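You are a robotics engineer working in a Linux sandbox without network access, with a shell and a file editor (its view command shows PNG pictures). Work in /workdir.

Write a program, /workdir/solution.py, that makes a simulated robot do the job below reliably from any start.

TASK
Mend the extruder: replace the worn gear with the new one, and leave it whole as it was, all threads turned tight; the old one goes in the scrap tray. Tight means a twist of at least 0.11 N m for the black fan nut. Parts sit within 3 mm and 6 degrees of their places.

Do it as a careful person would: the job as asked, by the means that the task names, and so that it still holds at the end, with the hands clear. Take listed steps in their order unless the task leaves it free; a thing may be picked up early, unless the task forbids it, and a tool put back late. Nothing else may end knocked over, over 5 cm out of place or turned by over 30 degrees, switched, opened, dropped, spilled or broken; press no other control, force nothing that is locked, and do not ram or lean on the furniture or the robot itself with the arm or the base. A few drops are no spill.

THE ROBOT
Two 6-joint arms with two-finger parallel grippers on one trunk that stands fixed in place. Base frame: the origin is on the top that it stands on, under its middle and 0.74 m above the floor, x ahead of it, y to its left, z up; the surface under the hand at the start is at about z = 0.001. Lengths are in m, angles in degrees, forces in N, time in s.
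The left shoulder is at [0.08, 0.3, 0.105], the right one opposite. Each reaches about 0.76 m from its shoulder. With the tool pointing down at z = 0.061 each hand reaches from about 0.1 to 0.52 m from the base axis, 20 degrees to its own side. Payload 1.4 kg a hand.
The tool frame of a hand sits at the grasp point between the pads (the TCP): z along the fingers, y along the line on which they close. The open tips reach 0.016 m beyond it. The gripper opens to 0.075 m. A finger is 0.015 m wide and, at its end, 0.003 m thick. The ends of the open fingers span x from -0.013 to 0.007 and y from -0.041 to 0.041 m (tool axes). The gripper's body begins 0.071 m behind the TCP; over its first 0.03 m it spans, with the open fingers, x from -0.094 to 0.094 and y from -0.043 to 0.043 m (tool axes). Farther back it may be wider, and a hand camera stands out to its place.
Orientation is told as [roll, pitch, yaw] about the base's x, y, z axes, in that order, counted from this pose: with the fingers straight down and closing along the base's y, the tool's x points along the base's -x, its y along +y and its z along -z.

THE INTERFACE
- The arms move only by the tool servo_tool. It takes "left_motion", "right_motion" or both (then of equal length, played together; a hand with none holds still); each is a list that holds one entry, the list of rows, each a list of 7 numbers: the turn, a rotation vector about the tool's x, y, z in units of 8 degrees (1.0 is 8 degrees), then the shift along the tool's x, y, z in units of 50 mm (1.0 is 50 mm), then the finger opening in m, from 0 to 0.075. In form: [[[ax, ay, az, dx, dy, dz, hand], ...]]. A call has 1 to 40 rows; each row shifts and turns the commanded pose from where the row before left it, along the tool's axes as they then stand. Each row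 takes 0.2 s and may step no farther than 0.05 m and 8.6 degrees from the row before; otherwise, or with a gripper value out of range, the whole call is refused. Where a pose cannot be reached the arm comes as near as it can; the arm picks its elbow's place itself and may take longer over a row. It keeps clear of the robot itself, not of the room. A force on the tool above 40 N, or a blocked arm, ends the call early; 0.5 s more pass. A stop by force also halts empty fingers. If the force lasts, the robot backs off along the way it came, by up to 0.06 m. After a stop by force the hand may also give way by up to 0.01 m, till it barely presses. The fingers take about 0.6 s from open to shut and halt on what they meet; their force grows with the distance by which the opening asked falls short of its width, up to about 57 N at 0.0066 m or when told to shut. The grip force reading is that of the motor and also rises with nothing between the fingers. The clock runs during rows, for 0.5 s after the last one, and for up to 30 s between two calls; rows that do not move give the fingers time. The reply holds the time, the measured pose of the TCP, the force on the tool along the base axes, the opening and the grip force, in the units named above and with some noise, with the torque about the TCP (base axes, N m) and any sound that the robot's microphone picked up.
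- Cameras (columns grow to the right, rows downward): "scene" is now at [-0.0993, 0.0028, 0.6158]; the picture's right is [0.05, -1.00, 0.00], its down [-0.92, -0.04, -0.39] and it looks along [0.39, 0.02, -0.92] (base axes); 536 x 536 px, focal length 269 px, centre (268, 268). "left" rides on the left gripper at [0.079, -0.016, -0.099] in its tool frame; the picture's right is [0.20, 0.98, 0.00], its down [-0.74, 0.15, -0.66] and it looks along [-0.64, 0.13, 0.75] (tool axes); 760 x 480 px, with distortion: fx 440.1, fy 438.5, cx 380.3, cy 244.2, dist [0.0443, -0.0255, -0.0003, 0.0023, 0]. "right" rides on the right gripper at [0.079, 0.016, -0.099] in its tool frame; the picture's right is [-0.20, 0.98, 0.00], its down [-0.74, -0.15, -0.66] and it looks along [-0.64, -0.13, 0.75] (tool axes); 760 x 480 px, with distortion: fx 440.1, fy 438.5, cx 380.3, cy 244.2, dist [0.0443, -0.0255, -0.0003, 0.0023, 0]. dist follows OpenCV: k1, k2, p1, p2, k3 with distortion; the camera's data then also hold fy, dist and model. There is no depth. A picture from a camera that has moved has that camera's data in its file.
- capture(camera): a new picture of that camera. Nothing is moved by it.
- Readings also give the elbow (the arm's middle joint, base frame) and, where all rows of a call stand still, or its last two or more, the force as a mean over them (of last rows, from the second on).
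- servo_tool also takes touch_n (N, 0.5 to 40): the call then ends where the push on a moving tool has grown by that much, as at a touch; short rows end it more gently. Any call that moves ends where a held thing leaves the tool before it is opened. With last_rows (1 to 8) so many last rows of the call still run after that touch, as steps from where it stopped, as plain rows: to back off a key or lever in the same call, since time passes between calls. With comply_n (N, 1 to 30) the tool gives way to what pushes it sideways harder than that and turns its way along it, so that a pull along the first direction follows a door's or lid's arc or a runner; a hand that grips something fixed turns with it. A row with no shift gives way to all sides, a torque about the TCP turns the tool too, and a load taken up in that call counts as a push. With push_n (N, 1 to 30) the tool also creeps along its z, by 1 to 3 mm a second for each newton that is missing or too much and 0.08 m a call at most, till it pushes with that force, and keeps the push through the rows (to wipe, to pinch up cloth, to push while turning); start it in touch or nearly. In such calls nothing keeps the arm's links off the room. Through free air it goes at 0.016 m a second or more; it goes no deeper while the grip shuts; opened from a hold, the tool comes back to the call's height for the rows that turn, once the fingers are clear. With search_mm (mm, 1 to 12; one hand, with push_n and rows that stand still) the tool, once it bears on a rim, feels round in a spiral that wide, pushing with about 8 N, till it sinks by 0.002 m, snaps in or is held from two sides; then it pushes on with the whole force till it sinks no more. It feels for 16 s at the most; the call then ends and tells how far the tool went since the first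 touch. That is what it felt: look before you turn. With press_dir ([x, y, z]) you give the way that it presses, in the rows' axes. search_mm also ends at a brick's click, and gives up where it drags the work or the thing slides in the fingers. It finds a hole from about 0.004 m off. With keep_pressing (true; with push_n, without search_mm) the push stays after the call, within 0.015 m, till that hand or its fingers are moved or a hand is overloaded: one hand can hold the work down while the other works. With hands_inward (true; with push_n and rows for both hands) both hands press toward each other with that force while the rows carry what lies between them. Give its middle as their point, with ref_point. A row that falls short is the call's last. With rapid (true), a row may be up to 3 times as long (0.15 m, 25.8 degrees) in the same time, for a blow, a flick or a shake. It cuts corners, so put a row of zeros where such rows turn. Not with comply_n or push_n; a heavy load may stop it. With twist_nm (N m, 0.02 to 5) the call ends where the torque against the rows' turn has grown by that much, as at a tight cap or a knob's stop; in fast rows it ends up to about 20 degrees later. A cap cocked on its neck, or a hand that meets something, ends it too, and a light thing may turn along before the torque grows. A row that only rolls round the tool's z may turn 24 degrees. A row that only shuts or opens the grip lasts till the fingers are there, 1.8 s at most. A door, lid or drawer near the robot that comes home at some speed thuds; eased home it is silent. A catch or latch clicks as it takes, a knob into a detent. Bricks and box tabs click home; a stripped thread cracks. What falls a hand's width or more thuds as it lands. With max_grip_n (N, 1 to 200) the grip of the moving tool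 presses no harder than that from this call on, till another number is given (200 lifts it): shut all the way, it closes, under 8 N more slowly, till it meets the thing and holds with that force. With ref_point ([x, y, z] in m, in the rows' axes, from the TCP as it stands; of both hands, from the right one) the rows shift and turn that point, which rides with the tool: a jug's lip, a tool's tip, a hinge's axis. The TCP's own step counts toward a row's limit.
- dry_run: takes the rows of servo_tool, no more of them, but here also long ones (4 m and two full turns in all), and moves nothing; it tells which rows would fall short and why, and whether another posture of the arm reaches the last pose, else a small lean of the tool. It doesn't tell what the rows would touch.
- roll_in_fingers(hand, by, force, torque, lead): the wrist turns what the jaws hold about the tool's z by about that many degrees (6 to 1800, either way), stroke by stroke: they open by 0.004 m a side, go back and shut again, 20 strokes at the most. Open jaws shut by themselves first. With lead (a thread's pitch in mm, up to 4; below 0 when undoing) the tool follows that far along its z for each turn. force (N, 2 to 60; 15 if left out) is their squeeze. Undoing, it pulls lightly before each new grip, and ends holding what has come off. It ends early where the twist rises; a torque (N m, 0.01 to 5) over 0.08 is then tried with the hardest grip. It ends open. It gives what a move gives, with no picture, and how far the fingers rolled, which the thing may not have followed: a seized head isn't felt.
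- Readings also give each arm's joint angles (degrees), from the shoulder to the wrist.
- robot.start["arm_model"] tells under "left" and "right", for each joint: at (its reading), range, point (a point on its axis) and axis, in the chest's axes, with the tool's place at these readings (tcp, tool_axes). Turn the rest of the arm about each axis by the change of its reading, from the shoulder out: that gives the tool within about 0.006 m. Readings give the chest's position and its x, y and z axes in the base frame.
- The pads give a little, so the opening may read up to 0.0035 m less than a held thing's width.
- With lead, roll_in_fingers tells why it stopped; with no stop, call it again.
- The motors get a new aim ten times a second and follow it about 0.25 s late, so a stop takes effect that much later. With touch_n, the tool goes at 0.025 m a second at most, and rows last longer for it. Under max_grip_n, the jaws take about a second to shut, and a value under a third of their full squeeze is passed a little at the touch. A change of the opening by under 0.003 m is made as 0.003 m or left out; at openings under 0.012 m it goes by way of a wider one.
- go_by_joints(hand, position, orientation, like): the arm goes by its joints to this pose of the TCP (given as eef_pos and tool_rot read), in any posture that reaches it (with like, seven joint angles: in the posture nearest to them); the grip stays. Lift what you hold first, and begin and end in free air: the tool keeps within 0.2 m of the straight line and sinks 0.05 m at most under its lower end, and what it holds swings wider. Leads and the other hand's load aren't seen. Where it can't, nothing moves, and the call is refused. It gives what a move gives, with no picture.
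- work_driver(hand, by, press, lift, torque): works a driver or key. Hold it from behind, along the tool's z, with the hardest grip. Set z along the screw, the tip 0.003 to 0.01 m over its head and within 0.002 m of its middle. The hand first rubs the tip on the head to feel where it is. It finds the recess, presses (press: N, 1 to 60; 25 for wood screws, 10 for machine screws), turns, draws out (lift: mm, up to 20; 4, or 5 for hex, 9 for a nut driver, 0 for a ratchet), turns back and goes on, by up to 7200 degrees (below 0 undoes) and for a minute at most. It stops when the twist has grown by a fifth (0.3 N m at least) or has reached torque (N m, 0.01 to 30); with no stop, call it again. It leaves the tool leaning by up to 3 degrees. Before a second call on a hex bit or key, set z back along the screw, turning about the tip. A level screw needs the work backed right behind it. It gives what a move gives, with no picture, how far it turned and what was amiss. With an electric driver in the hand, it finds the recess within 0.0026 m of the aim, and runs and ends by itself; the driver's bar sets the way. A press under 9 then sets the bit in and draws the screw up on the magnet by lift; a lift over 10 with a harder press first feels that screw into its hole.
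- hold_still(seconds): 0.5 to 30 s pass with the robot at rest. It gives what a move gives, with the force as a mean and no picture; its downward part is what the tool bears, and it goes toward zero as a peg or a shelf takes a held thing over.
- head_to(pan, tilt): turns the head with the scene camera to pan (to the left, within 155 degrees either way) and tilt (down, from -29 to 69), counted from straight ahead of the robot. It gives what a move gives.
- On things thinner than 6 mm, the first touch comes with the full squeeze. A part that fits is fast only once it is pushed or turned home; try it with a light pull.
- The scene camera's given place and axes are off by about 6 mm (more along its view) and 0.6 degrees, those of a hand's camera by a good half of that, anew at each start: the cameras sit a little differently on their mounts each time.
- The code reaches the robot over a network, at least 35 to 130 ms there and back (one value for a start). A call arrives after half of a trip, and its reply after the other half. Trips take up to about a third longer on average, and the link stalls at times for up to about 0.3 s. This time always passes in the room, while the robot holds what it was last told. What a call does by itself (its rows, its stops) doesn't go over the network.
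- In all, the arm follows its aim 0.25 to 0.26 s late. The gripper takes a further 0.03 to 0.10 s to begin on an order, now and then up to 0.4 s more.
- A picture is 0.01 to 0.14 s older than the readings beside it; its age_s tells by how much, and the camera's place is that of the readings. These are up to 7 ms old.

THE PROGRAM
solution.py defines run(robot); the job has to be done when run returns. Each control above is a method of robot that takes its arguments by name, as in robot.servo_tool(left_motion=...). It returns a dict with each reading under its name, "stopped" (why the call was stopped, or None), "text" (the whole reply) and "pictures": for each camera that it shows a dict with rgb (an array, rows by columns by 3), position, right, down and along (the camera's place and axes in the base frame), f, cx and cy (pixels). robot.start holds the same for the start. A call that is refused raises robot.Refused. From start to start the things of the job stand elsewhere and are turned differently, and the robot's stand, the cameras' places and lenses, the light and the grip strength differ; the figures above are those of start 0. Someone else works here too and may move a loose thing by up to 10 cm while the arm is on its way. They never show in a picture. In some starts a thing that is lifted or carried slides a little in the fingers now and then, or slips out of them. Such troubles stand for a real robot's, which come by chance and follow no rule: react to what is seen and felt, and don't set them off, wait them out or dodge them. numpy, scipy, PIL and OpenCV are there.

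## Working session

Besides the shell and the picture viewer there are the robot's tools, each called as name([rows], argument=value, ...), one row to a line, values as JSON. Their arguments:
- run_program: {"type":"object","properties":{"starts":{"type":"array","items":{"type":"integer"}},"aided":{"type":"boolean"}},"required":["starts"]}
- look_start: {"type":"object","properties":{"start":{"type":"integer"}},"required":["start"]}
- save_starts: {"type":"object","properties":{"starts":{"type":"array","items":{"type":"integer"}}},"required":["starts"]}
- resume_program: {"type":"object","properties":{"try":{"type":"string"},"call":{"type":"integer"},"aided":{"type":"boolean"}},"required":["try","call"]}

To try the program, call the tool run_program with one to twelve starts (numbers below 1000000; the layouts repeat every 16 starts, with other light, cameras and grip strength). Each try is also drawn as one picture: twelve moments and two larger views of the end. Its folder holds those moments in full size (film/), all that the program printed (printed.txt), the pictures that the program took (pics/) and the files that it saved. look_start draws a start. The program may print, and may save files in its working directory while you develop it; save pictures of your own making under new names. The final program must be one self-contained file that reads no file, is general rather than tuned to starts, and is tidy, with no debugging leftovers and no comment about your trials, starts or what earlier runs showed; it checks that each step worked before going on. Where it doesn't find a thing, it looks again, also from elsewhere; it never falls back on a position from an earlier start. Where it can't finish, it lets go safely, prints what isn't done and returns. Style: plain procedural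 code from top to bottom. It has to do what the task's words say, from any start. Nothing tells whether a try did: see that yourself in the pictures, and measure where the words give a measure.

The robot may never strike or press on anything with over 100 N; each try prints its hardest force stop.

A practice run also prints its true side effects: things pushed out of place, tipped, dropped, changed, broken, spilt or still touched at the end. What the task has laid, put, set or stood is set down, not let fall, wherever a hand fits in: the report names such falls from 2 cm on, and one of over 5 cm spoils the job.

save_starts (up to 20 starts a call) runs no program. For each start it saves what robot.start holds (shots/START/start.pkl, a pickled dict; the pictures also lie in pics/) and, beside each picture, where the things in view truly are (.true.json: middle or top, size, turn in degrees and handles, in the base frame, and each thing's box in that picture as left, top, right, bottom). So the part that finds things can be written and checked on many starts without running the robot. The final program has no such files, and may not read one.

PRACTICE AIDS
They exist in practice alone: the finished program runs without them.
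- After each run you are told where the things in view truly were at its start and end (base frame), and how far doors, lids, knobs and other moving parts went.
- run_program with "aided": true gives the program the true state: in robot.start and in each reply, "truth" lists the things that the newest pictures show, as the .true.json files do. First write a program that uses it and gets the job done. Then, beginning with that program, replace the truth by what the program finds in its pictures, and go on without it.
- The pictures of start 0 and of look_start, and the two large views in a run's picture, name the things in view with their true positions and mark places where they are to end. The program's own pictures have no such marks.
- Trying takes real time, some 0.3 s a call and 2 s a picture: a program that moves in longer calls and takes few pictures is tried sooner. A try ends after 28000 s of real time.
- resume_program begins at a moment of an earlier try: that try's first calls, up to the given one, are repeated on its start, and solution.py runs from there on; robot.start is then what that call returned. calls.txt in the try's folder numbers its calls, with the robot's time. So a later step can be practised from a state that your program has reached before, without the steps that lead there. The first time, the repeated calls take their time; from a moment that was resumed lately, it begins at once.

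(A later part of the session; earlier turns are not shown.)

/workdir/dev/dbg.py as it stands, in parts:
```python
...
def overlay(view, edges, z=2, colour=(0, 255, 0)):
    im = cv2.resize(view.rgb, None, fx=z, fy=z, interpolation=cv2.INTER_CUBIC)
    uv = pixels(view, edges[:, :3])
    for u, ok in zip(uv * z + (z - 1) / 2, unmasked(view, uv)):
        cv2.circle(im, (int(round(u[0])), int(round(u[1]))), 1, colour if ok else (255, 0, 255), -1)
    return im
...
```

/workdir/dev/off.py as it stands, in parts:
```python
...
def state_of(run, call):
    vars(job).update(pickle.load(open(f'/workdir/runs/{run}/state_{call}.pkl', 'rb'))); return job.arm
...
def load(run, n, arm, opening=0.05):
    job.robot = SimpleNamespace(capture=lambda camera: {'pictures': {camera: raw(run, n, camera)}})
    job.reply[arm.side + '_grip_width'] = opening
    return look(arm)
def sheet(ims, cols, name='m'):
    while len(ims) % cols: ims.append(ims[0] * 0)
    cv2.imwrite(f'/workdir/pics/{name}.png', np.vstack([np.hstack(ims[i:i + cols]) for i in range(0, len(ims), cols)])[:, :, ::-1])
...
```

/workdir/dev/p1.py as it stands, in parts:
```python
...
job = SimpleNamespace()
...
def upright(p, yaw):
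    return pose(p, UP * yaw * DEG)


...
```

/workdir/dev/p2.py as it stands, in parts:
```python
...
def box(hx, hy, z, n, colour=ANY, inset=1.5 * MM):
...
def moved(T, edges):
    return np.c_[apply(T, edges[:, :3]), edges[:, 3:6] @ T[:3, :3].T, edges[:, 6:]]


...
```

```bash
cd /workdir && cat dev/p6.py
```

```text
# ---------------------------------------------------------------- taking hold

def grasp_pose(part, P, yaw, lean):
    """The hand's pose for holding a part at P; yaw counts from the part's own x."""
    middle = part.height - part.bite / 2 + 0.006 * np.sin(lean * DEG)
    return P @ hand_pose(UP * middle, yaw, lean) @ pose(UP * part.bite / 2)


def seat_merit(arm, part, yaw, lean):
    """How well the arm reaches a part's seat and the top of the studs with this grasp."""
    seat = job.extruder @ part.seat
    turns = (0, STROKE / 2, STROKE) if part.kind == "nut" else (0,)
    return min(reach_of(arm, grasp_pose(part, seat, yaw - turn, lean), part.clear - seat[2, 3]) for turn in turns)


def plan_grasps(arm):
    """Choose each part's grasp: plates by their sides, gears and bearing along the gap between the posts."""
    for part in job.parts:
        ahead = bearing_of(arm, job.extruder[:3, 3]) - yaw_of(job.extruder) + STROKE / 2
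        yaws = {"nut": (ahead, ahead - 20, ahead + 20), "gear": (-55, 125), "bearing": (-50, 130)}.get(part.kind, (0,))
        part.grasp = first_good([(yaw, lean) for lean in LEANS for yaw in yaws], lambda grasp: seat_merit(arm, part, *grasp))
        note('grasp', part.name, part.grasp)
        if part.grasp is None:
            raise Trouble(f"the seat of the {part.name} is out of reach")


def plan_pick(arm, part):
    """A grasp for a part on the table, if possible one that will also do at its seat."""
    yaw, ahead = part.grasp[0], bearing_of(arm, part.pose[:3, 3])
    stances = [upright(part.pose[:3, 3], ahead + turn - yaw) for turn in TURNS] if part.round else [part.pose]
    direct = [(P, yaw, lean) for lean in sorted(LEANS, key=lambda lean: abs(lean - part.grasp[1]))
              if seat_merit(arm, part, yaw, lean) > 0.5 for P in stances]
    other = [(P, yaw + turn, lean) for lean in (*LEANS, 32, 40) for P in stances
             for turn in ((0,) if part.round else (0, 90, -90, 180))]
    for options in (direct, other):
        best = first_good(options, lambda option: room(arm, grasp_pose(part, *option), 0.035, part))
        if best is not None:
            part.pose = best[0]
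            return best[1:]
    raise Trouble(f"the fingers cannot get at the {part.name}")


def check_table(arm, part, place="table"):
    """Look at a part from close above, and correct its pose."""
    P = spot(part, look(arm), part.pose[:3, 3], 0.04)
    truth(part)
    if P is None:
        job.letdowns.append(part.pose[:3, 3])
        part.place = "lost"
        raise Mishap(f"the {part.name} is not where it was")
    part.place, part.pose = place, P


def close_in(arm, part, grasp, depth=0.0):
    """Lower the open fingers round a part; they may stop short by depth."""
    target = grasp_pose(part, part.pose, *grasp)
    above = shifted(target, UP * (part.bite + 0.004))
    slide(arm, above)
    settle(arm, above)
    if lower(arm, target) > depth + 1.5 * MM:
        raise Mishap(f"the fingers did not get round the {part.name}")
    settle(arm, shifted(target, UP * max(where(arm)[2, 3] - target[2, 3], 0) * (depth > 0)), 0.6 * MM, 2)
    state(arm, 'round ' + part.name)


def take_hold(arm, part, force=GRIP):
    grip(arm, 0.0, force)
    if abs(width(arm) - 2 * part.half + MM) > 3 * MM:
        grip(arm, part.opening)
        raise Mishap(f"the fingers missed the {part.name}")


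def carry(arm, part):
    """From now on the part rides in the fingers, which have centred it."""
    arm.held, arm.hold, part.place = part, inv(where(arm)) @ part.pose, "hand"
    arm.hold[1, 3] = 0


def release(arm, place):
    part, arm.held = arm.held, None
    part.place, part.pose = place, where(arm) @ arm.hold
    grip(arm, part.opening)


def over_seat(part, foot):
    """A part's pose straight above its seat."""
    return job.extruder @ pose(UP * (foot - part.seat[2, 3])) @ part.seat


def draw_out(arm, part, foot):
    """Lift the hand straight up from a part's height, and on to where it is clear of the studs."""
    here = where(arm)
    stopped = slide(arm, shifted(here, UP * (part.clear - foot)), 0.005)
    return stopped or part.clear < HOVER and slide(arm, eased(arm, shifted(here, UP * (HOVER - foot))), 0.008)


def reach_in(arm, part, grasp):
    """Put the open fingers round a part that is on the extruder."""
    grip(arm, part.opening)
    above = eased(arm, grasp_pose(part, over_seat(part, HOVER), *grasp))
    travel(arm, above)
    if not check_extruder(arm, part):
        raise Mishap(f"the {part.name} is not on the extruder")
    if not settle(arm, above, 0.004, 0):
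        travel(arm, above)
    settle(arm, above, MM)
    if part.clear < HOVER:
        slide(arm, grasp_pose(part, over_seat(part, part.clear), *grasp), 0.008)
        sight(arm, part)
    part.pose = over_seat(part, part.seat[2, 3] if part.place == "seat" else part.pose[2, 3])
    close_in(arm, part, grasp, 2 * MM if part.kind == "gear" else 0)


def pick_from_table(arm, part):
    grip(arm, part.opening + 0.004)
    for _ in range(3):
        grasp, believed = plan_pick(arm, part), part.pose[:3, 3]
        travel(arm, shifted(grasp_pose(part, part.pose, *grasp), UP * 0.035))
        check_table(arm, part)
        if np.linalg.norm(part.pose[:3, 3] - believed) < 0.008:
            break
    close_in(arm, part, grasp)
    take_hold(arm, part)
    carry(arm, part)
    slide(arm, shifted(where(arm), UP * 0.012))
    check_hold(arm, look(arm))


def pick_from_extruder(arm, part):
    if part.kind == "nut":
        unscrew(arm, part)
    else:
        reach_in(arm, part, part.grasp)
        take_hold(arm, part)
    carry(arm, part)
    if draw_out(arm, part, part.pose[2, 3]):
        raise Mishap(f"the {part.name} does not come off")
    check_hold(arm, look(arm))


# ---------------------------------------------------------------- the nuts

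def stroke(arm, part, start, end, lift=0.0, **options):
    """Turn the hand round a nut from one yaw to another; returns why it was stopped."""
    shares = np.linspace(0, 1, int(abs(end - start) / (20 if options.get("rapid") else 8)) + 2)
    poses = [grasp_pose(part, shifted(part.pose, UP * lift * s), start + s * (end - start), part.grasp[1]) for s in shares]
    path = [read_of(arm, T) for T in poses]
    if options.get("rapid"):
        path.insert(0, read_pose(arm))
    return play(arm, path + path[-1:] * 3, **options)


def swing_back(arm, part, to, turns):
    """Let go of a nut that has made so many turns, and go back for a new grip."""
    grip(arm, part.opening)
    part.pose[2, 3] = max(part.pose[2, 3] + turns * PITCH, part.seat[2, 3])
    stroke(arm, part, to + wrapped(facing(where(arm)) - yaw_of(part.pose) - to), to, rapid=True)
    settle(arm, grasp_pose(part, part.pose, to, part.grasp[1]), 1.2 * MM, 2)


def unscrew(arm, part):
    """Undo a nut stroke by stroke under a light pull, until it follows the pull."""
    end, lean = part.grasp
    reach_in(arm, part, (end - STROKE, lean))
    part.tight = False
    for k in range(45):
        take_hold(arm, part)
        hold, level = inv(where(arm)) @ part.pose, tip_of(where(arm))[2]
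        stroke(arm, part, end - STROKE, end, 3 * MM)
        state(arm, f'undo {k} rise %.1f' % ((tip_of(where(arm))[2] - level) / MM))
        if tip_of(where(arm))[2] - level > 2 * MM and not slide(arm, shifted(where(arm), UP * 4 * MM), touch_n=4):
            if tip_of(where(arm))[2] - level > 5 * MM:
                part.pose = where(arm) @ hold
                return
        swing_back(arm, part, end - STROKE, STROKE / 360)
    raise Mishap("a nut does not come off")


def tighten(arm, part, friction):
    """Turn a nut on in small steps with the hardest grip; says whether its twist has reached TIGHT."""
    take_hold(arm, part, 200)
    twists = [0.0]
    for yaw in part.grasp[0] - np.arange(0, STROKE, 7.5):
        stroke(arm, part, yaw, yaw - 7.5)
        twists.append(reading(arm, "moment")[2] - friction)
        if np.mean(twists[-2:]) >= TIGHT:
            break
    note('twists', np.array(twists), 'friction', friction)
    return np.mean(twists[-2:]) >= TIGHT


def screw_on(arm, part):
    """Run a nut down its stud, and tighten it."""
    start, free_twists = part.grasp[0], []
    reach_in(arm, part, part.grasp)
    for k in range(45):
        take_hold(arm, part)
        stopped = stroke(arm, part, start, start - STROKE, -1.5 * MM, twist_nm=0.08)
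        twist, friction = reading(arm, "moment")[2], np.median(free_twists + [0.02])
        state(arm, f'do {k}')
        swing_back(arm, part, start, -STROKE / 360)
        if not stopped and twist < friction + 0.1:
            free_twists.append(twist)
        elif tighten(arm, part, friction):
            grip(arm, part.opening)
            slide(arm, shifted(where(arm), UP * 0.018))
            part.tight = check_extruder(arm, part) and part.place == "seat"
            return
        else:
            swing_back(arm, part, start, -STROKE / 360)
    raise Mishap("a nut does not get tight")


# ---------------------------------------------------------------- putting down

def set_down(arm, P, place):
    """Lower the held part to pose P until it stands, let go, and see that it is there."""
    part = arm.held
    travel(arm, shifted(P @ inv(arm.hold), UP * 0.022))
    check_hold(arm, look(arm))
    target = P @ inv(arm.hold)
    slide(arm, shifted(target, UP * 0.008))
    if lower(arm, shifted(target, UP * -0.006), 2) > 0.011:
        job.letdowns.append(P[:3, 3])
        raise Mishap(f"something is in the way of the {part.name}")
    release(arm, place)
    part.pose = upright([*part.pose[:2, 3], np.clip(part.pose[2, 3], P[2, 3] - MM, P[2, 3] + MM)], yaw_of(part.pose))
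    slide(arm, shifted(where(arm), UP * 0.035))
    check_table(arm, part, place)


def park(arm):
    """Stand the held part on a bare place of the table, from which it can be taken to its seat again."""
    part = arm.held
    size = part.half * (1 if part.round else 1.4)
    places = job.bare[(job.bare[:, 3] > size + 0.008) & (gaps(job.bare[:, :3]) > size + 0.018), :3]
    for point in job.letdowns:
        places = places[np.linalg.norm(places - point, axis=1) > size + 0.02]
    from_work, from_arm = (np.linalg.norm((places - point)[:, :2], axis=1) for point in (job.extruder[:3, 3], arm.points[0]))
    places = places[np.argsort(np.abs(from_work - 0.13) + 0.7 * np.abs(from_arm - 0.3))]
    held_yaw = facing(inv(arm.hold))

    def merit(P):
        fits = room(arm, P @ inv(arm.hold), 0.04, part)
        return min(fits, room(arm, grasp_pose(part, P, *part.grasp), 0.04, part)) if fits > 0 else fits

    arm.held = None
    P = first_good((upright(point, bearing_of(arm, point) + turn - held_yaw) for point in places[:120] for turn in TURNS[:7]), merit)
    arm.held = part
    if P is None:
        raise Trouble(f"there is no room to put the {part.name} down")
    note('park at', rel(P), yaw_of(P))
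    set_down(arm, P, "table")


def look_at_tray(arm):
    """See where the tray stands now."""
    for point in search_places(job.tray[:3, 3]):
        T = viewpoint(arm, point)
        if T is not None:
            travel(arm, T)
            view = look(arm)
            mask_out(view, corners_of(arm.held, view.tool @ arm.hold), 6)
            tray = find_tray(view, point, 0.16, 1.2 * MM)
            if tray is not None:
                job.tray = tray
                return
    raise Trouble("the scrap tray is nowhere to be seen")


def scrap(arm):
    """Stand the held part in the tray; it may go in aslant where the arm needs to lean."""
    look_at_tray(arm)
    part, held_yaw = arm.held, facing(inv(arm.hold))

    def options():
        for lean in (0, 6, 12, 18, 24, 30):
            for along in (0, 0.02, -0.02):
                point = apply(job.tray, (along, 0, TRAY_FLOOR))
                for yaw in bearing_of(arm, point) + np.array(TURNS):
                    axis = apply(upright((0, 0, 0), yaw), (0, -1, 0))
                    yield turned(upright(point + UP * part.half * np.sin(lean * DEG), yaw - held_yaw), axis * lean * DEG, point)

    P = first_good(options(), lambda P: room(arm, shifted(P @ inv(arm.hold), UP * 0.007), 0.03, part))
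    if P is None:
        raise Trouble("the scrap tray is out of reach")
    note('scrap at', rel(P), tilt_of(P))
    set_down(arm, P, "tray")


def suits_seat(arm):
    """Whether the held part can be fitted as it lies in the fingers."""
    part, T = arm.held, job.extruder @ arm.held.seat @ inv(arm.hold)
    turned_by = wrapped(facing(inv(arm.hold)) - part.grasp[0])
    return abs(turned_by) < 20 and reach_of(arm, T, part.clear - part.seat[2, 3]) > 0.25


def thread_on(arm):
    """Slip the held part over its studs or the shaft, lower it as far as it goes, and let go."""
    part = arm.held

    def at(foot):
        return over_seat(part, foot) @ inv(arm.hold)

    def measure():
        view = sight(arm)
        if view is None:
            raise Mishap("the extruder cannot be made out")
        check_hold(arm, view)

    travel(arm, eased(arm, at(HOVER)))
    measure()
    if part.clear < HOVER:
        settle(arm, eased(arm, at(HOVER)), MM)
        slide(arm, at(part.clear), 0.008)
        slide(arm, at(part.mouth + 0.008))
        measure()
    settle(arm, at(part.mouth + 0.006), MM)
    settle(arm, at(part.mouth + 0.002), 0.3 * MM)
    state(arm, 'at mouth')
    if lower(arm, at(part.mouth - 0.006)) > 0.0035:
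        job.reply = job.robot.servo_tool(**{f"{arm.side}_motion": [[[0] * 6 + [arm.opening]] * 2]}, push_n=5, search_mm=3,
                                         press_dir=(-where(arm)[2, :3]).tolist())
        state(arm, 'searched')
        if (where(arm) @ arm.hold)[2, 3] > part.mouth - 0.0025:
            raise Mishap(f"the {part.name} does not slip on")
    if part.kind != "nut":
        lower(arm, at(part.seat[2, 3] - 0.002), 6)
    release(arm, "threaded")
    draw_out(arm, part, part.pose[2, 3])
    if not check_extruder(arm, part):
        raise Mishap(f"the {part.name} is not on the extruder")


# ---------------------------------------------------------------- the job

def back_off(arm):
    """After a mishap, draw the hand straight up; what does not come along is let go."""
    for _ in range(2):
        if not arm.held and width(arm) < OPEN - 0.01:
            grip(arm, max(arm.opening, width(arm) + 0.006))
        here = where(arm)
        over = np.linalg.norm((tip_of(here) - job.extruder[:3, 3])[:2]) < 0.05
        rise = max(HOVER + 0.012 - tip_of(here)[2], 0.003) if over else 0.03
        try:
            if not slide(arm, eased(arm, shifted(here, UP * rise)), touch_n=10):
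                return
            if arm.held and over:
                release(arm, "lost")
        except Mishap as mishap:
            print(mishap)


def bring(arm, part, goal):
    """Bring a part to the table, the tray or its seat, from wherever it is."""
    for attempt in range(12):
        try:
            if part.place == "lost":
                search(arm, part)
            on_extruder = part.place in ("seat", "threaded")
            if goal == "seat" and part.kind == "nut" and on_extruder and not part.tight:
                screw_on(arm, part)
            elif part.place != goal:
                if not arm.held:
                    (pick_from_extruder if on_extruder else pick_from_table)(arm, part)
                if goal == "seat" and attempt % 4 != 3 and suits_seat(arm):
                    thread_on(arm)
                else:
                    (scrap if goal == "tray" else park)(arm)
            if part.place == goal and (goal != "seat" or part.kind != "nut" or part.tight):
                note('DONE', part.name, goal); checkpoint()
                return
        except Mishap as mishap:
            print(f"{mishap}; trying again")
            note('MISHAP', str(mishap))
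            back_off(arm)
    raise Trouble(f"the {part.name} could not be brought to the {goal}")


def leave(arm):
    """Put down what the hand holds, and take it clear of the work."""
    try:
        if arm.held:
            back_off(arm)
        if arm.held:
            park(arm)
        back_off(arm)
        travel(arm, arm.aside)
    except (Mishap, Trouble, job.robot.Refused) as problem:
        print(f"the hand is not clear: {problem}")


def run(robot):
    job.robot, job.reply, job.letdowns = robot, robot.start, []
    job.robot = Counting(robot)
    arm, to_do = None, [("extruder", "view")]
    try:
        left, right = make_arm("left"), make_arm("right")
        spread_arms((left, right))
        survey()
        arm = left if job.extruder[1, 3] > -0.007 else right
        job.arm = arm
        arm.aside = where(arm)
        new, worn, *stack = job.parts
        to_do = [(new, "table")] + [(part, "table") for part in stack[::-1]] + [(worn, "tray"), (new, "seat")]
        to_do += [(part, "seat") for part in stack]
        calibrate(arm)
        plan_grasps(arm)
        while to_do:
            bring(arm, *to_do[0])
            to_do.pop(0)
        print("The extruder is mended.")
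    except (Mishap, Trouble, robot.Refused) as problem:
        print(f"Stopped: {problem}. Not done:", ", ".join(f"{getattr(part, 'name', part)} to {goal}" for part, goal in to_do))
    if arm is not None:
        leave(arm)
```

```bash
cd /workdir && cat dev/dbg.py dev/off.py dev/mk.py dev/ed.py
```

```text
# ---- development helpers
import pickle, base64, os, time
np.set_printoptions(precision=2, suppress=True, linewidth=200)
DBG = SimpleNamespace(n=0, calls=0, truth=[], pics=0)
def note(*a):
    print(f"[{DBG.calls} {job.reply.get('time_s'):.0f}]", *[(round(float(x), 3) if isinstance(x, (float, np.floating)) else x) for x in a], flush=True)
def overlay(view, edges, z=2, colour=(0, 255, 0)):
    im = cv2.resize(view.rgb, None, fx=z, fy=z, interpolation=cv2.INTER_CUBIC)
    uv = pixels(view, edges[:, :3])
    for u, ok in zip(uv * z + (z - 1) / 2, unmasked(view, uv)):
        cv2.circle(im, (int(round(u[0])), int(round(u[1]))), 1, colour if ok else (255, 0, 255), -1)
    return im
def draw(view, edges, tag=''):
    DBG.n += 1
    im = overlay(view, edges)
    if view.rgb.shape[1] > 700 and tag not in ('far',): im = im[:640, 440:1080]
    cv2.imwrite(f"fit_{DBG.calls:04d}_{DBG.n:03d}_{tag}.jpg", im[:, :, ::-1])
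def rel(T):
    return (T[:3, 3] - job.extruder[:3, 3]) / MM
def state(arm, tag=''):
    T = where(arm); r = job.reply
    note(tag, 'tip', (tip_of(T) - job.extruder[:3, 3]) / MM, 'yaw %.1f' % facing(T), 'F', reading(arm, 'ft_force'), 'Mz', reading(arm, 'moment')[2], 'g', r[arm.side + '_grip_width'], r[arm.side + '_finger_force'], (r['stopped'] or '')[:90])
class Counting:
    def __init__(s, robot): s.r = robot; s.start = robot.start; s.Refused = robot.Refused
    def __getattr__(s, k):
        f = getattr(s.r, k)
        def g(**kw):
            DBG.calls += 1
            r = f(**kw)
            if r.get('truth') is not None and k == 'capture': DBG.truth = r['truth']
            if k != 'capture':
                extra = [l for l in r['text'].split('\n') if l.strip() and not l.startswith(('left_', 'right_', 'chest', 'head', 'time_s', 'left joints', 'right joints')) and 'changed by as much' not in l]
                if extra: note('   >>', ' | '.join(extra)[:300])
            return r
        return g
def truth(part):
    for t in DBG.truth:
        if 'centre' in t and part.name.split()[-1] in t['name'].split()[-1:] and (part.kind != 'gear' or part.name == t['name']):
            note('     truth', t['name'], (np.array(t['centre']) - UP * part.height / 2 - job.extruder[:3, 3]) / MM, t['yaw'], t['tilt'])
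def checkpoint():
    d = {k: v for k, v in vars(job).items() if k not in ('robot',)}
    d['reply'] = {k: v for k, v in job.reply.items() if k != 'pictures'}
    pickle.dump(d, open(f"state_{DBG.calls}.pkl", "wb")); note('checkpoint', DBG.calls)
# offline helpers: from off import *
import sys, json, pickle, glob, os
for _k in range(1, 8):
    if os.path.exists(f'/workdir/dev/p{_k}.py'): exec(compile(open(f'/workdir/dev/p{_k}.py').read(), f'p{_k}.py', 'exec'))
exec(open('/workdir/dev/dbg.py').read())
def state_of(run, call):
    vars(job).update(pickle.load(open(f'/workdir/runs/{run}/state_{call}.pkl', 'rb'))); return job.arm
def raw(run, n, cam='left'):
    f = f'/workdir/runs/{run}/pics/{n:03d}_{cam}'
    p = json.load(open(f + '.json')); p['rgb'] = cv2.imread(f + '.png')[:, :, ::-1].copy(); return p
def load(run, n, arm, opening=0.05):
    job.robot = SimpleNamespace(capture=lambda camera: {'pictures': {camera: raw(run, n, camera)}})
    job.reply[arm.side + '_grip_width'] = opening
    return look(arm)
def sheet(ims, cols, name='m'):
    while len(ims) % cols: ims.append(ims[0] * 0)
    cv2.imwrite(f'/workdir/pics/{name}.png', np.vstack([np.hstack(ims[i:i + cols]) for i in range(0, len(ims), cols)])[:, :, ::-1])
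def zoom(view, edges, half=70, z=3):
    im = overlay(view, edges, z); c = (pixels(view, edges[:, :3].mean(0)) * z).astype(int); h = half * z
    im = cv2.copyMakeBorder(im, h, h, h, h, cv2.BORDER_CONSTANT); c = np.clip(c, 0, (im.shape[1] - 2 * h, im.shape[0] - 2 * h))
    return im[c[1]:c[1] + 2 * h, c[0]:c[0] + 2 * h].copy()
#!/usr/bin/env python3
"""mk.py dev [extra.py] [run call]  |  mk.py final"""
import sys, re, base64, os
a = sys.argv[1:]
parts = [open(f'/workdir/dev/p{k}.py').read().rstrip('\n') for k in range(1, 7)]
src = '\n\n\n'.join(parts) + '\n'
if a[0] == 'final':
    out = []
    for l in src.split('\n'):
        if re.match(r'\s*(if [^:]*: )?(note|draw|state|truth|checkpoint)\(', l) or 'Counting(' in l or l.strip() == 'job.arm = arm':
            continue
        out.append(l)
    src = '\n'.join(out)
    assert not re.search(r'\b(note|draw|state|truth|checkpoint)\(', src), re.search(r'.*\b(note|draw|state|truth|checkpoint)\(.*', src).group(0)
else:
    src += '\n\n' + open('/workdir/dev/dbg.py').read()
    rest = a[1:]
    if rest and rest[-1].isdigit():
        call, run = rest.pop(), rest.pop()
        src += f"\nRESUME_CALL={call}\nRESUME_STATE={base64.b64encode(open(f'/workdir/runs/{run}/state_{call}.pkl','rb').read())!r}\n"
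    for e in rest:
        src += '\n\n' + open(f'/workdir/dev/{e}.py').read()
compile(src, 'solution.py', 'exec')
open('/workdir/solution.py', 'w').write(src)
print(len(src.split('\n')), 'lines')
def sub(f, *pairs):
    f = '/workdir/dev/' + f
    p=open(f).read()
    for a,b in pairs:
        assert p.count(a)==1, (f,a,p.count(a))
        p=p.replace(a,b)
    open(f,'w').write(p)
```

```bash
cd /workdir && grep -n "DONE\|MISHAP\|checkpoint" runs/010_start7/printed.txt | head -60; awk '/DONE worn gear/{f=1} f' runs/010_start7/printed.txt | cut -c1-190 | head -110
```

```text
25:[20 39] DONE new gear table
26:[20 39] checkpoint 20
66:[123 252] DONE near nut table
67:[123 252] checkpoint 123
107:[220 463] DONE far nut table
108:[220 463] checkpoint 220
123:[239 489] DONE fan guard table
124:[239 489] checkpoint 239
139:[257 513] DONE fan table
140:[257 513] checkpoint 257
155:[275 540] DONE heat sink table
156:[275 540] checkpoint 275
171:[295 569] DONE cover table
172:[295 569] checkpoint 295
190:[320 602] DONE bearing table
191:[320 602] checkpoint 320
209:[339 629] MISHAP something is in the way of the worn gear
222:[350 642] DONE worn gear tray
223:[350 642] checkpoint 350
245:[383 685] DONE new gear seat
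246:[383 685] checkpoint 383
274:[418 733] MISHAP the bearing is not on the extruder
[350 642] DONE worn gear tray
[350 642] checkpoint 350
[353 646]       colour [165.12 131.96  58.2 ] [72.89 68.67 61.49]
[353 646]    spot new gear [-163.78 -103.92    0.63] 0.0 0.932 False True
[353 646]       colour [165.12 131.96  58.2 ] [72.89 68.67 61.49]
[353 646]      truth new gear [-161.79  -96.      0.  ] -25.0 0
[360 655] lower 0.7 tip [-163.55 -104.53    9.37] yaw -71.1 F [-0.1 -0.7  0.9] Mz -0.04 g 0.027 0.0 
[361 656] round new gear tip [-164.05 -103.71    8.29] yaw -71.1 F [0.7 0.  0. ] Mz 0.0 g 0.027 0.0 
[364 659] hold new gear 0.978 [ 0.43 -0.52  0.43] [-0.21  0.04  0.  ] at [-162.67 -104.34   11.68] tilt 0.151
[364 659]      truth new gear [-160.79  -97.     11.  ] -25.0 0
[366 664] sight 0.768 [-0.71 -0.43 -0.11] [-0.19 -0.22 -0.14]
[366 664] hold new gear 0.844 [ 0.07 -0.2  -0.34] [-0.15  0.32 -0.  ] at [  0.     0.1  132.59] tilt 0.576
[366 664]      truth new gear [  0.21   5.   134.  ] -9.0 1
[370 668] sight 0.761 [ 0.52  0.61 -0.22] [0.11 0.09 0.25]
[370 668] hold new gear 0.864 [0.04 0.08 0.04] [ 0.13 -0.03  0.  ] at [ 0.88  1.27 90.46] tilt 0.24
[370 668]      truth new gear [ 1.21  7.   92.  ] -8.0 0
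[376 676] at mouth tip [-1.05  0.52 90.72] yaw -54.9 F [ 0.2 -0.3 -1.3] Mz 0.01 g 0.016 31.2 
[377 676] lower 1.7 tip [-0.74  0.27 84.99] yaw -54.8 F [-0.6  1.   0.2] Mz -0.02 g 0.016 31.7 
[378 679] lower 1.9 tip [-0.44  0.5  62.18] yaw -54.6 F [-1.5  0.7  0.1] Mz 0.01 g 0.016 31.4 stopped in row 7 (left hand): the force on the tool changed by as much as was asked; the c
[379 680] lower 1.8 tip [-0.57  0.31 62.09] yaw -54.8 F [-0.1 -0.7  0.8] Mz -0.01 g 0.016 31.4 stopped in row 1 (left hand): the force on the tool changed by as much as was asked; the c
[383 685] sight 0.823 [ 0.04  0.12 -0.2 ] [-0.07 -0.16 -0.16]
[383 685]    threaded new gear [ 0.22 -0.12 54.63] 0.673 0.879
[383 685]      truth new gear [ 1.21  5.   55.  ] -8.0 0
[383 685] DONE new gear seat
[383 685] checkpoint 383
[386 691]       colour [ 54.67  85.06 159.3 ] [52.65 60.42 66.52]
[386 691]    spot bearing [-89.34 -78.71   1.48] 0.0 0.857 False True
[386 691]       colour [ 54.67  85.06 159.3 ] [52.65 60.42 66.52]
[386 691]      truth shaft bearing [-87.79 -72.     2.  ] -93.0 0
[389 695] lower 0.5 tip [-89.38 -78.51   4.  ] yaw -54.1 F [ 1.2 -0.7  0.5] Mz 0.01 g 0.026 0.1 stopped in row 3 (left hand): the force on the tool changed by as much as was asked; the c
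[390 696] lower 0.3 tip [-89.27 -78.54   3.78] yaw -54.5 F [-0.9  0.8  1.8] Mz 0.0 g 0.026 0.0 
[390 696] round bearing tip [-89.27 -78.54   3.78] yaw -54.5 F [-0.9  0.8  1.8] Mz 0.0 g 0.026 0.0 
[393 699] hold bearing 0.98 [ 0.68 -0.39 -0.93] [-1.64 -1.19 -0.  ] at [-88.66 -79.31  11.66] tilt 2.327
[393 699]      truth shaft bearing [-86.79 -72.    12.  ] -93.0 0
[395 703] sight 0.856 [-0.61 -0.72  0.57] [-0.05  0.03 -0.02]
[395 703] hold bearing 0.941 [ 0.26 -0.19 -0.43] [-0.31 -0.32 -0.  ] at [ -0.04  -0.14 133.83] tilt 0.732
[395 703]      truth shaft bearing [  0.21   5.   136.  ] -88.0 2
[399 707] sight 0.802 [-0.01 -0.05 -0.06] [ 0.07 -0.02 -0.04]
[399 707] hold bearing 0.8 [-0.19  0.14  0.31] [0.24 0.28 0.  ] at [ 0.64  1.01 90.09] tilt 0.222
[399 707]      truth shaft bearing [ 1.21  6.   92.  ] -88.0 3
[405 715] at mouth tip [-0.67  0.36 87.7 ] yaw -50.1 F [-0.9  1.  -0.1] Mz 0.0 g 0.015 25.8 
[406 716] lower 2.7 tip [-0.87  0.56 82.  ] yaw -49.7 F [ 0.4  0.6 -0.9] Mz -0.01 g 0.015 25.6 stopped in row 3 (left hand): the force on the tool changed by as much as was asked; the c
[407 717] lower 2.8 tip [-0.98  0.57 82.11] yaw -49.7 F [-0.2 -0.1 -0.4] Mz 0.02 g 0.015 25.7 stopped in row 1 (left hand): the force on the tool changed by as much as was asked; the c
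[408 718] lower 11.9 tip [-1.18  0.67 82.21] yaw -49.7 F [-1.   0.3 -0.7] Mz 0.02 g 0.015 25.7 stopped in row 2 (left hand): the force on the tool changed by as much as was asked; the c
[412 723] sight 0.854 [0.27 0.56 0.12] [-0.09 -0.09  0.11]
[412 723]      truth shaft bearing [-6.79 40.   11.  ] -4.0 0
[414 725] sight 0.796 [-1.   -0.5   0.27] [ 0.18  0.14 -0.29]
[414 725]      truth shaft bearing [-6.79 40.   11.  ] -4.0 0
[416 728] sight 0.789 [ 0.25 -0.24 -0.21] [-0.17 -0.   -0.02]
[416 728]      truth shaft bearing [-6.79 40.   11.  ] -4.0 0
[418 733] sight 0.836 [ 0.29  1.16 -0.02] [ 0.21 -0.14  0.13]
the bearing is not on the extruder; trying again
[418 733] MISHAP the bearing is not on the extruder
[422 736] sight 0.804 [-0.08 -0.86 -0.26] [-0.04  0.07 -0.06]
[424 739] sight 0.794 [-0.42  0.07  0.91] [-0.06  0.07 -0.03]
[424 739]      truth shaft bearing [-6.79 40.   11.  ] -4.0 0
[426 742] sight 0.747 [-0.01  0.06 -0.65] [-0.11 -0.06 -0.01]
[426 742]      truth shaft bearing [-6.79 40.   11.  ] -4.0 0
[428 747] sight 0.807 [0.49 0.93 0.02] [ 0.14 -0.06  0.07]
[430 750]       colour [ 64.43  82.5  129.28] [102.66  90.42  67.18]
[430 750]    spot bearing [-4.82 32.57  1.13] 0.0 0.798 False True
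[430 750]       colour [ 64.43  82.5  129.28] [102.66  90.42  67.18]
[430 750]       colour [45.29 40.58 30.91] [57.65 53.79 47.04]
[430 750]    spot bearing [26.35 13.77  1.09] 0.0 0.538 False False
[430 750]      truth shaft bearing [-6.79 40.   11.  ] -4.0 0
Stopped: the fingers cannot get at the bearing. Not done: bearing to seat, cover to seat, heat sink to seat, fan to seat, fan guard to seat, far nut to seat, near nut to seat
```

```bash
cd /workdir && ls runs/010_start7 | grep -v "^fit_" | head -30; ls runs/010_start7/pics | wc -l; sed -n 1,12p runs/010_start7/calls.txt | cut -c1-200; cat shots/7/pics/000_scene.true.json | head -c 2500
```

```text
calls.txt
film
film.png
pics
printed.txt
solution.py
state_123.pkl
state_20.pkl
state_220.pkl
state_239.pkl
state_257.pkl
state_275.pkl
state_295.pkl
state_320.pkl
state_350.pkl
state_383.pkl
132
1 3.8 s servo_tool
2 7.9 s servo_tool
3 9.0 s head_to
4 9.1 s capture
5 15.1 s servo_tool
6 16.2 s hold_still
7 16.3 s capture
8 17.9 s servo_tool
9 18.0 s capture
10 21.3 s servo_tool
11 21.4 s capture
12 27.4 s servo_tool
{"time_s": 0.0, "things": [{"name": "new gear", "centre": [0.142, 0.067, 0.007], "size": [0.017, 0.017, 0.014], "yaw": -25.0, "tilt": 0, "foot_top_z": [0.0, 0.014], "box": [252, 354, 260, 364]}, {"name": "extruder cover", "centre": [0.305, 0.167, 0.082], "size": [0.042, 0.042, 0.008], "yaw": -90.0, "tilt": 0, "foot_top_z": [0.078, 0.086], "box": [213, 272, 234, 286]}, {"name": "heat sink", "centre": [0.305, 0.168, 0.091], "size": [0.041, 0.041, 0.011], "yaw": -90.0, "tilt": 0, "foot_top_z": [0.086, 0.097], "box": [212, 269, 233, 284]}, {"name": "cooling fan", "centre": [0.305, 0.168, 0.102], "size": [0.041, 0.041, 0.01], "yaw": -90.0, "tilt": 0, "foot_top_z": [0.097, 0.107], "box": [212, 266, 233, 282]}, {"name":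 "fan guard", "centre": [0.305, 0.168, 0.11], "size": [0.041, 0.041, 0.006], "yaw": -90.0, "tilt": 0, "foot_top_z": [0.107, 0.113], "box": [212, 263, 232, 279]}, {"name": "black fan nut", "centre": [0.321, 0.151, 0.119], "size": [0.017, 0.017, 0.012], "yaw": -90.0, "tilt": 0, "foot_top_z": [0.113, 0.125], "box": [226, 260, 233, 267]}, {"name": "black fan nut", "centre": [0.289, 0.184, 0.119], "size": [0.017, 0.017, 0.012], "yaw": -90.0, "tilt": 0, "foot_top_z": [0.113, 0.125], "box": [209, 269, 217, 277]}, {"name": "scrap tray", "top": [0.211, -0.078, 0.006], "size": [0.1, 0.076], "yaw": 84.0}, {"name": "stepper driver", "centre": [0.37, -0.192, 0.014], "size": [0.016, 0.021, 0.023], "yaw": -90.0, "tilt": 0, "foot_top_z": [0.002, 0.025], "box": [360, 281, 367, 291]}, {"name": "stepper driver", "centre": [0.43, -0.192, 0.014], "size": [0.016, 0.021, 0.023], "yaw": -90.0, "tilt": 0, "foot_top_z": [0.002, 0.025], "box": [358, 263, 365, 273]}, {"name": "plug-in relay", "centre": [0.305, -0.193, 0.017], "size": [0.022, 0.016, 0.03], "yaw": -90.0, "tilt": 0, "foot_top_z": [0.002, 0.032], "box": [361, 300, 373, 310]}, {"name": "stepper driver", "centre": [0.37, -0.137, 0.014], "size": [0.016, 0.021, 0.023], "yaw": -90.0, "tilt": 0, "foot_top_z": [0.002, 0.025], "box": [339, 279, 346, 289]}, {"name": "stepper driver", "centre": [0.43, -0.137, 0.014], "size": [0.016, 0.021, 0.023], "yaw": -90.0, "tilt": 0, "foot_top_z": [0.002, 0.025], "box": [339, 262, 345, 272]}, {"name": "plug-in relay", "centre": [0.305, -0.138, 0.017], "size": [0.022, 0.016, 0.03], "yaw": -90.0, "tilt": 0, "foot_top_z": [0.002, 0.032], "box": [339, 298, 350, 308]}, {"name": "processor module", "centre": [0.22, -0.277, 0.009], "size": [0.053, 0.026, 0.014], "yaw": -90.0, "tilt": 0, "foo
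```

```bash
cd /workdir && grep -n "tray" runs/010_start7/printed.txt runs/010_start4/printed.txt | cut -c1-170; ls runs/010_start4/pics | awk -F_ '$1>385 && $1<425' | grep png | tr '\n' ' '; python3 - <<'E'
import json
for s in (7,4):
    for t in json.load(open(f'/workdir/shots/{s}/pics/000_scene.true.json'))['things']:
        if 'tray' in t['name'] or 'cover' in t['name']: print(s,t)
E
```

```text
runs/010_start7/printed.txt:2:[4 9] tray [ 0.21 -0.08  0.  ] 84.828 0.688 1.0
runs/010_start7/printed.txt:3:[4 9] tray [0.31 0.16 0.  ] 90.219 0.627 0.235
runs/010_start7/printed.txt:4:[4 9] tray [ 0.36  0.18 -0.  ] -1.38 0.262 0.211
runs/010_start7/printed.txt:200:[334 623] tray [ 0.21 -0.08  0.  ] 84.678 0.492 1.0
runs/010_start7/printed.txt:201:[334 623] tray [ 0.24 -0.08  0.  ] 174.122 0.429 0.77
runs/010_start7/printed.txt:202:[334 623] tray [ 0.22 -0.11  0.  ] 174.771 0.514 1.0
runs/010_start7/printed.txt:210:[342 633] tray [ 0.21 -0.08  0.  ] 84.909 0.468 1.0
runs/010_start7/printed.txt:211:[342 633] tray [ 0.23 -0.11  0.  ] 80.851 0.175 1.0
runs/010_start7/printed.txt:212:[342 633] tray [ 0.31 -0.12 -0.  ] 0.236 0.149 0.0
runs/010_start7/printed.txt:222:[350 642] DONE worn gear tray
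runs/010_start4/printed.txt:2:[4 9] tray [ 0.36 -0.24 -0.  ] 90.935 0.887 1.0
runs/010_start4/printed.txt:3:[4 9] tray [ 0.31 -0.04  0.  ] 90.715 0.571 0.438
runs/010_start4/printed.txt:4:[4 9] tray [ 0.35 -0.24  0.  ] 90.946 0.75 1.0
runs/010_start4/printed.txt:213:[398 722] tray [ 0.34 -0.24  0.  ] 90.027 0.688 1.0
runs/010_start4/printed.txt:214:[398 722] tray [ 0.31 -0.24  0.  ] 86.42 0.072 0.576
runs/010_start4/printed.txt:215:[398 722] tray [ 0.37 -0.22  0.  ] -1.21 0.236 1.0
runs/010_start4/printed.txt:225:[406 731] DONE worn gear tray
391_right.png 394_right.png 400_right.png 403_right.png 406_right.png 416_right.png 419_right.png 7 {'name': 'extruder cover', 'centre': [0.305, 0.167, 0.082], 'size': [0.042, 0.042, 0.008], 'yaw': -90.0, 'tilt': 0, 'foot_top_z': [0.078, 0.086], 'box': [213, 272, 234, 286]}
7 {'name': 'scrap tray', 'top': [0.211, -0.078, 0.006], 'size': [0.1, 0.076], 'yaw': 84.0}
4 {'name': 'scrap tray', 'top': [0.349, -0.234, 0.006], 'size': [0.1, 0.076], 'yaw': 90.0}
4 {'name': 'scrap tray', 'centre': [0.349, -0.234, 0.013], 'size': [0.11, 0.085, 0.022], 'yaw': 90.0, 'tilt': 0, 'foot_top_z': [0.002, 0.024], 'box': [291, 239, 325, 263]}
```

View /workdir/runs/010_start7/pics/334_left.png

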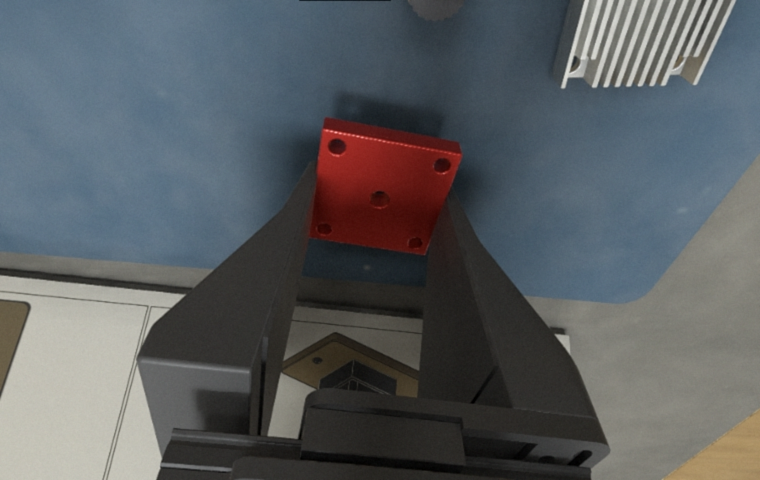

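```bash
cd /workdir && ls runs/010_start7/pics | grep png | tr '\n' ' '; echo; grep capture runs/010_start7/calls.txt | awk '{printf "%s ", $1}'; echo; ls runs/010_start4/pics | grep png | tail -30 | tr '\n' ' '; echo;  grep capture runs/010_start4/calls.txt | awk '{printf "%s ", $1}' | tail -c 140
```

```text
000_left.png 000_right.png 000_scene.png 005_scene.png 009_left.png 011_left.png 014_left.png 017_left.png 019_left.png 022_left.png 026_left.png 029_left.png 145_left.png 147_left.png 154_left.png 157_left.png 253_left.png 256_left.png 262_left.png 265_left.png 273_left.png 276_left.png 282_left.png 285_left.png 292_left.png 294_left.png 301_left.png 304_left.png 311_left.png 313_left.png 320_left.png 323_left.png 332_left.png 334_left.png 341_left.png 344_left.png 347_left.png 358_left.png 361_left.png 367_left.png 370_left.png 372_left.png 379_left.png 381_left.png 383_left.png 390_left.png 392_left.png 398_left.png 401_left.png 412_left.png 415_left.png 419_left.png 432_left.png 435_left.png 443_left.png 445_left.png 449_left.png 462_left.png 464_left.png 466_left.png 468_left.png 473_left.png 475_left.png 477_left.png 479_left.png 481_left.png 
4 7 9 11 13 15 17 20 23 115 117 123 126 212 214 220 223 231 233 239 242 249 251 257 260 267 269 275 278 287 289 295 298 301 312 314 320 323 325 332 334 336 342 344 350 353 364 366 370 383 386 393 395 399 412 414 416 418 422 424 426 428 430 
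615_right.png 617_right.png 621_right.png 624_right.png 628_right.png 632_right.png 635_right.png 638_right.png 640_right.png 642_right.png 646_right.png 649_right.png 651_right.png 653_right.png 655_right.png 658_right.png 660_right.png 662_right.png 664_right.png 666_right.png 668_right.png 670_right.png 673_right.png 675_right.png 678_right.png 681_right.png 684_right.png 687_right.png 691_right.png 694_right.png 
550 552 554 556 558 560 562 566 569 572 576 579 582 584 586 589 592 594 596 598 601 603 605 607 609 611 613 615 617 620 623 626 629 632 635 
```

```bash
cd /workdir && python3 - <<'E'
import re
p=open('/workdir/dev/off.py').read()
p=p.replace('''def raw(run, n, cam='left'):
    f = f'/workdir/runs/{run}/pics/{n:03d}_{cam}'
''','''def pic(run, call):
    calls = [int(l.split()[0]) for l in open(f'/workdir/runs/{run}/calls.txt') if 'capture' in l]
    files = sorted((f for f in glob.glob(f'/workdir/runs/{run}/pics/*.png') if not os.path.basename(f).startswith('000_')), key=lambda f: int(os.path.basename(f).split('_')[0]))
    return files[calls.index(call)]
def raw(run, n, cam='left'):
    f = pic(run, n)[:-4]
''')
open('/workdir/dev/off.py','w').write(p)
E
cd dev && python3 - <<'E'
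from off import *
ims=[]
for run,st,call in (('010_start7',320,334),('010_start4',None,398)):
    if st is None: st=max(int(re.findall(r'state_(\d+)',f)[0]) for f in glob.glob(f'/workdir/runs/{run}/state_*.pkl') if int(re.findall(r'state_(\d+)',f)[0])<call) if (re:=__import__('re')) else 0
    arm=state_of(run,st); v=load(run,call,arm,0.016)
    P=job.tray
    if '7' in run[-1]: P=upright((0.211-.0012,-0.078-.0045,0),84.0-0.3)
    else: P=upright((0.349+.0019,-0.234-.0034,0),90.0)
    e=np.vstack([box(.055,.0425,.024,20),box(.055,.0425,.002,20),box(.05,.038,.024,20),box(.05,.038,.006,20)])
    ims.append(overlay(v,moved(P,e),2)[:700,300:1200])
sheet(ims,2)
E
```

```text
(no output)
```

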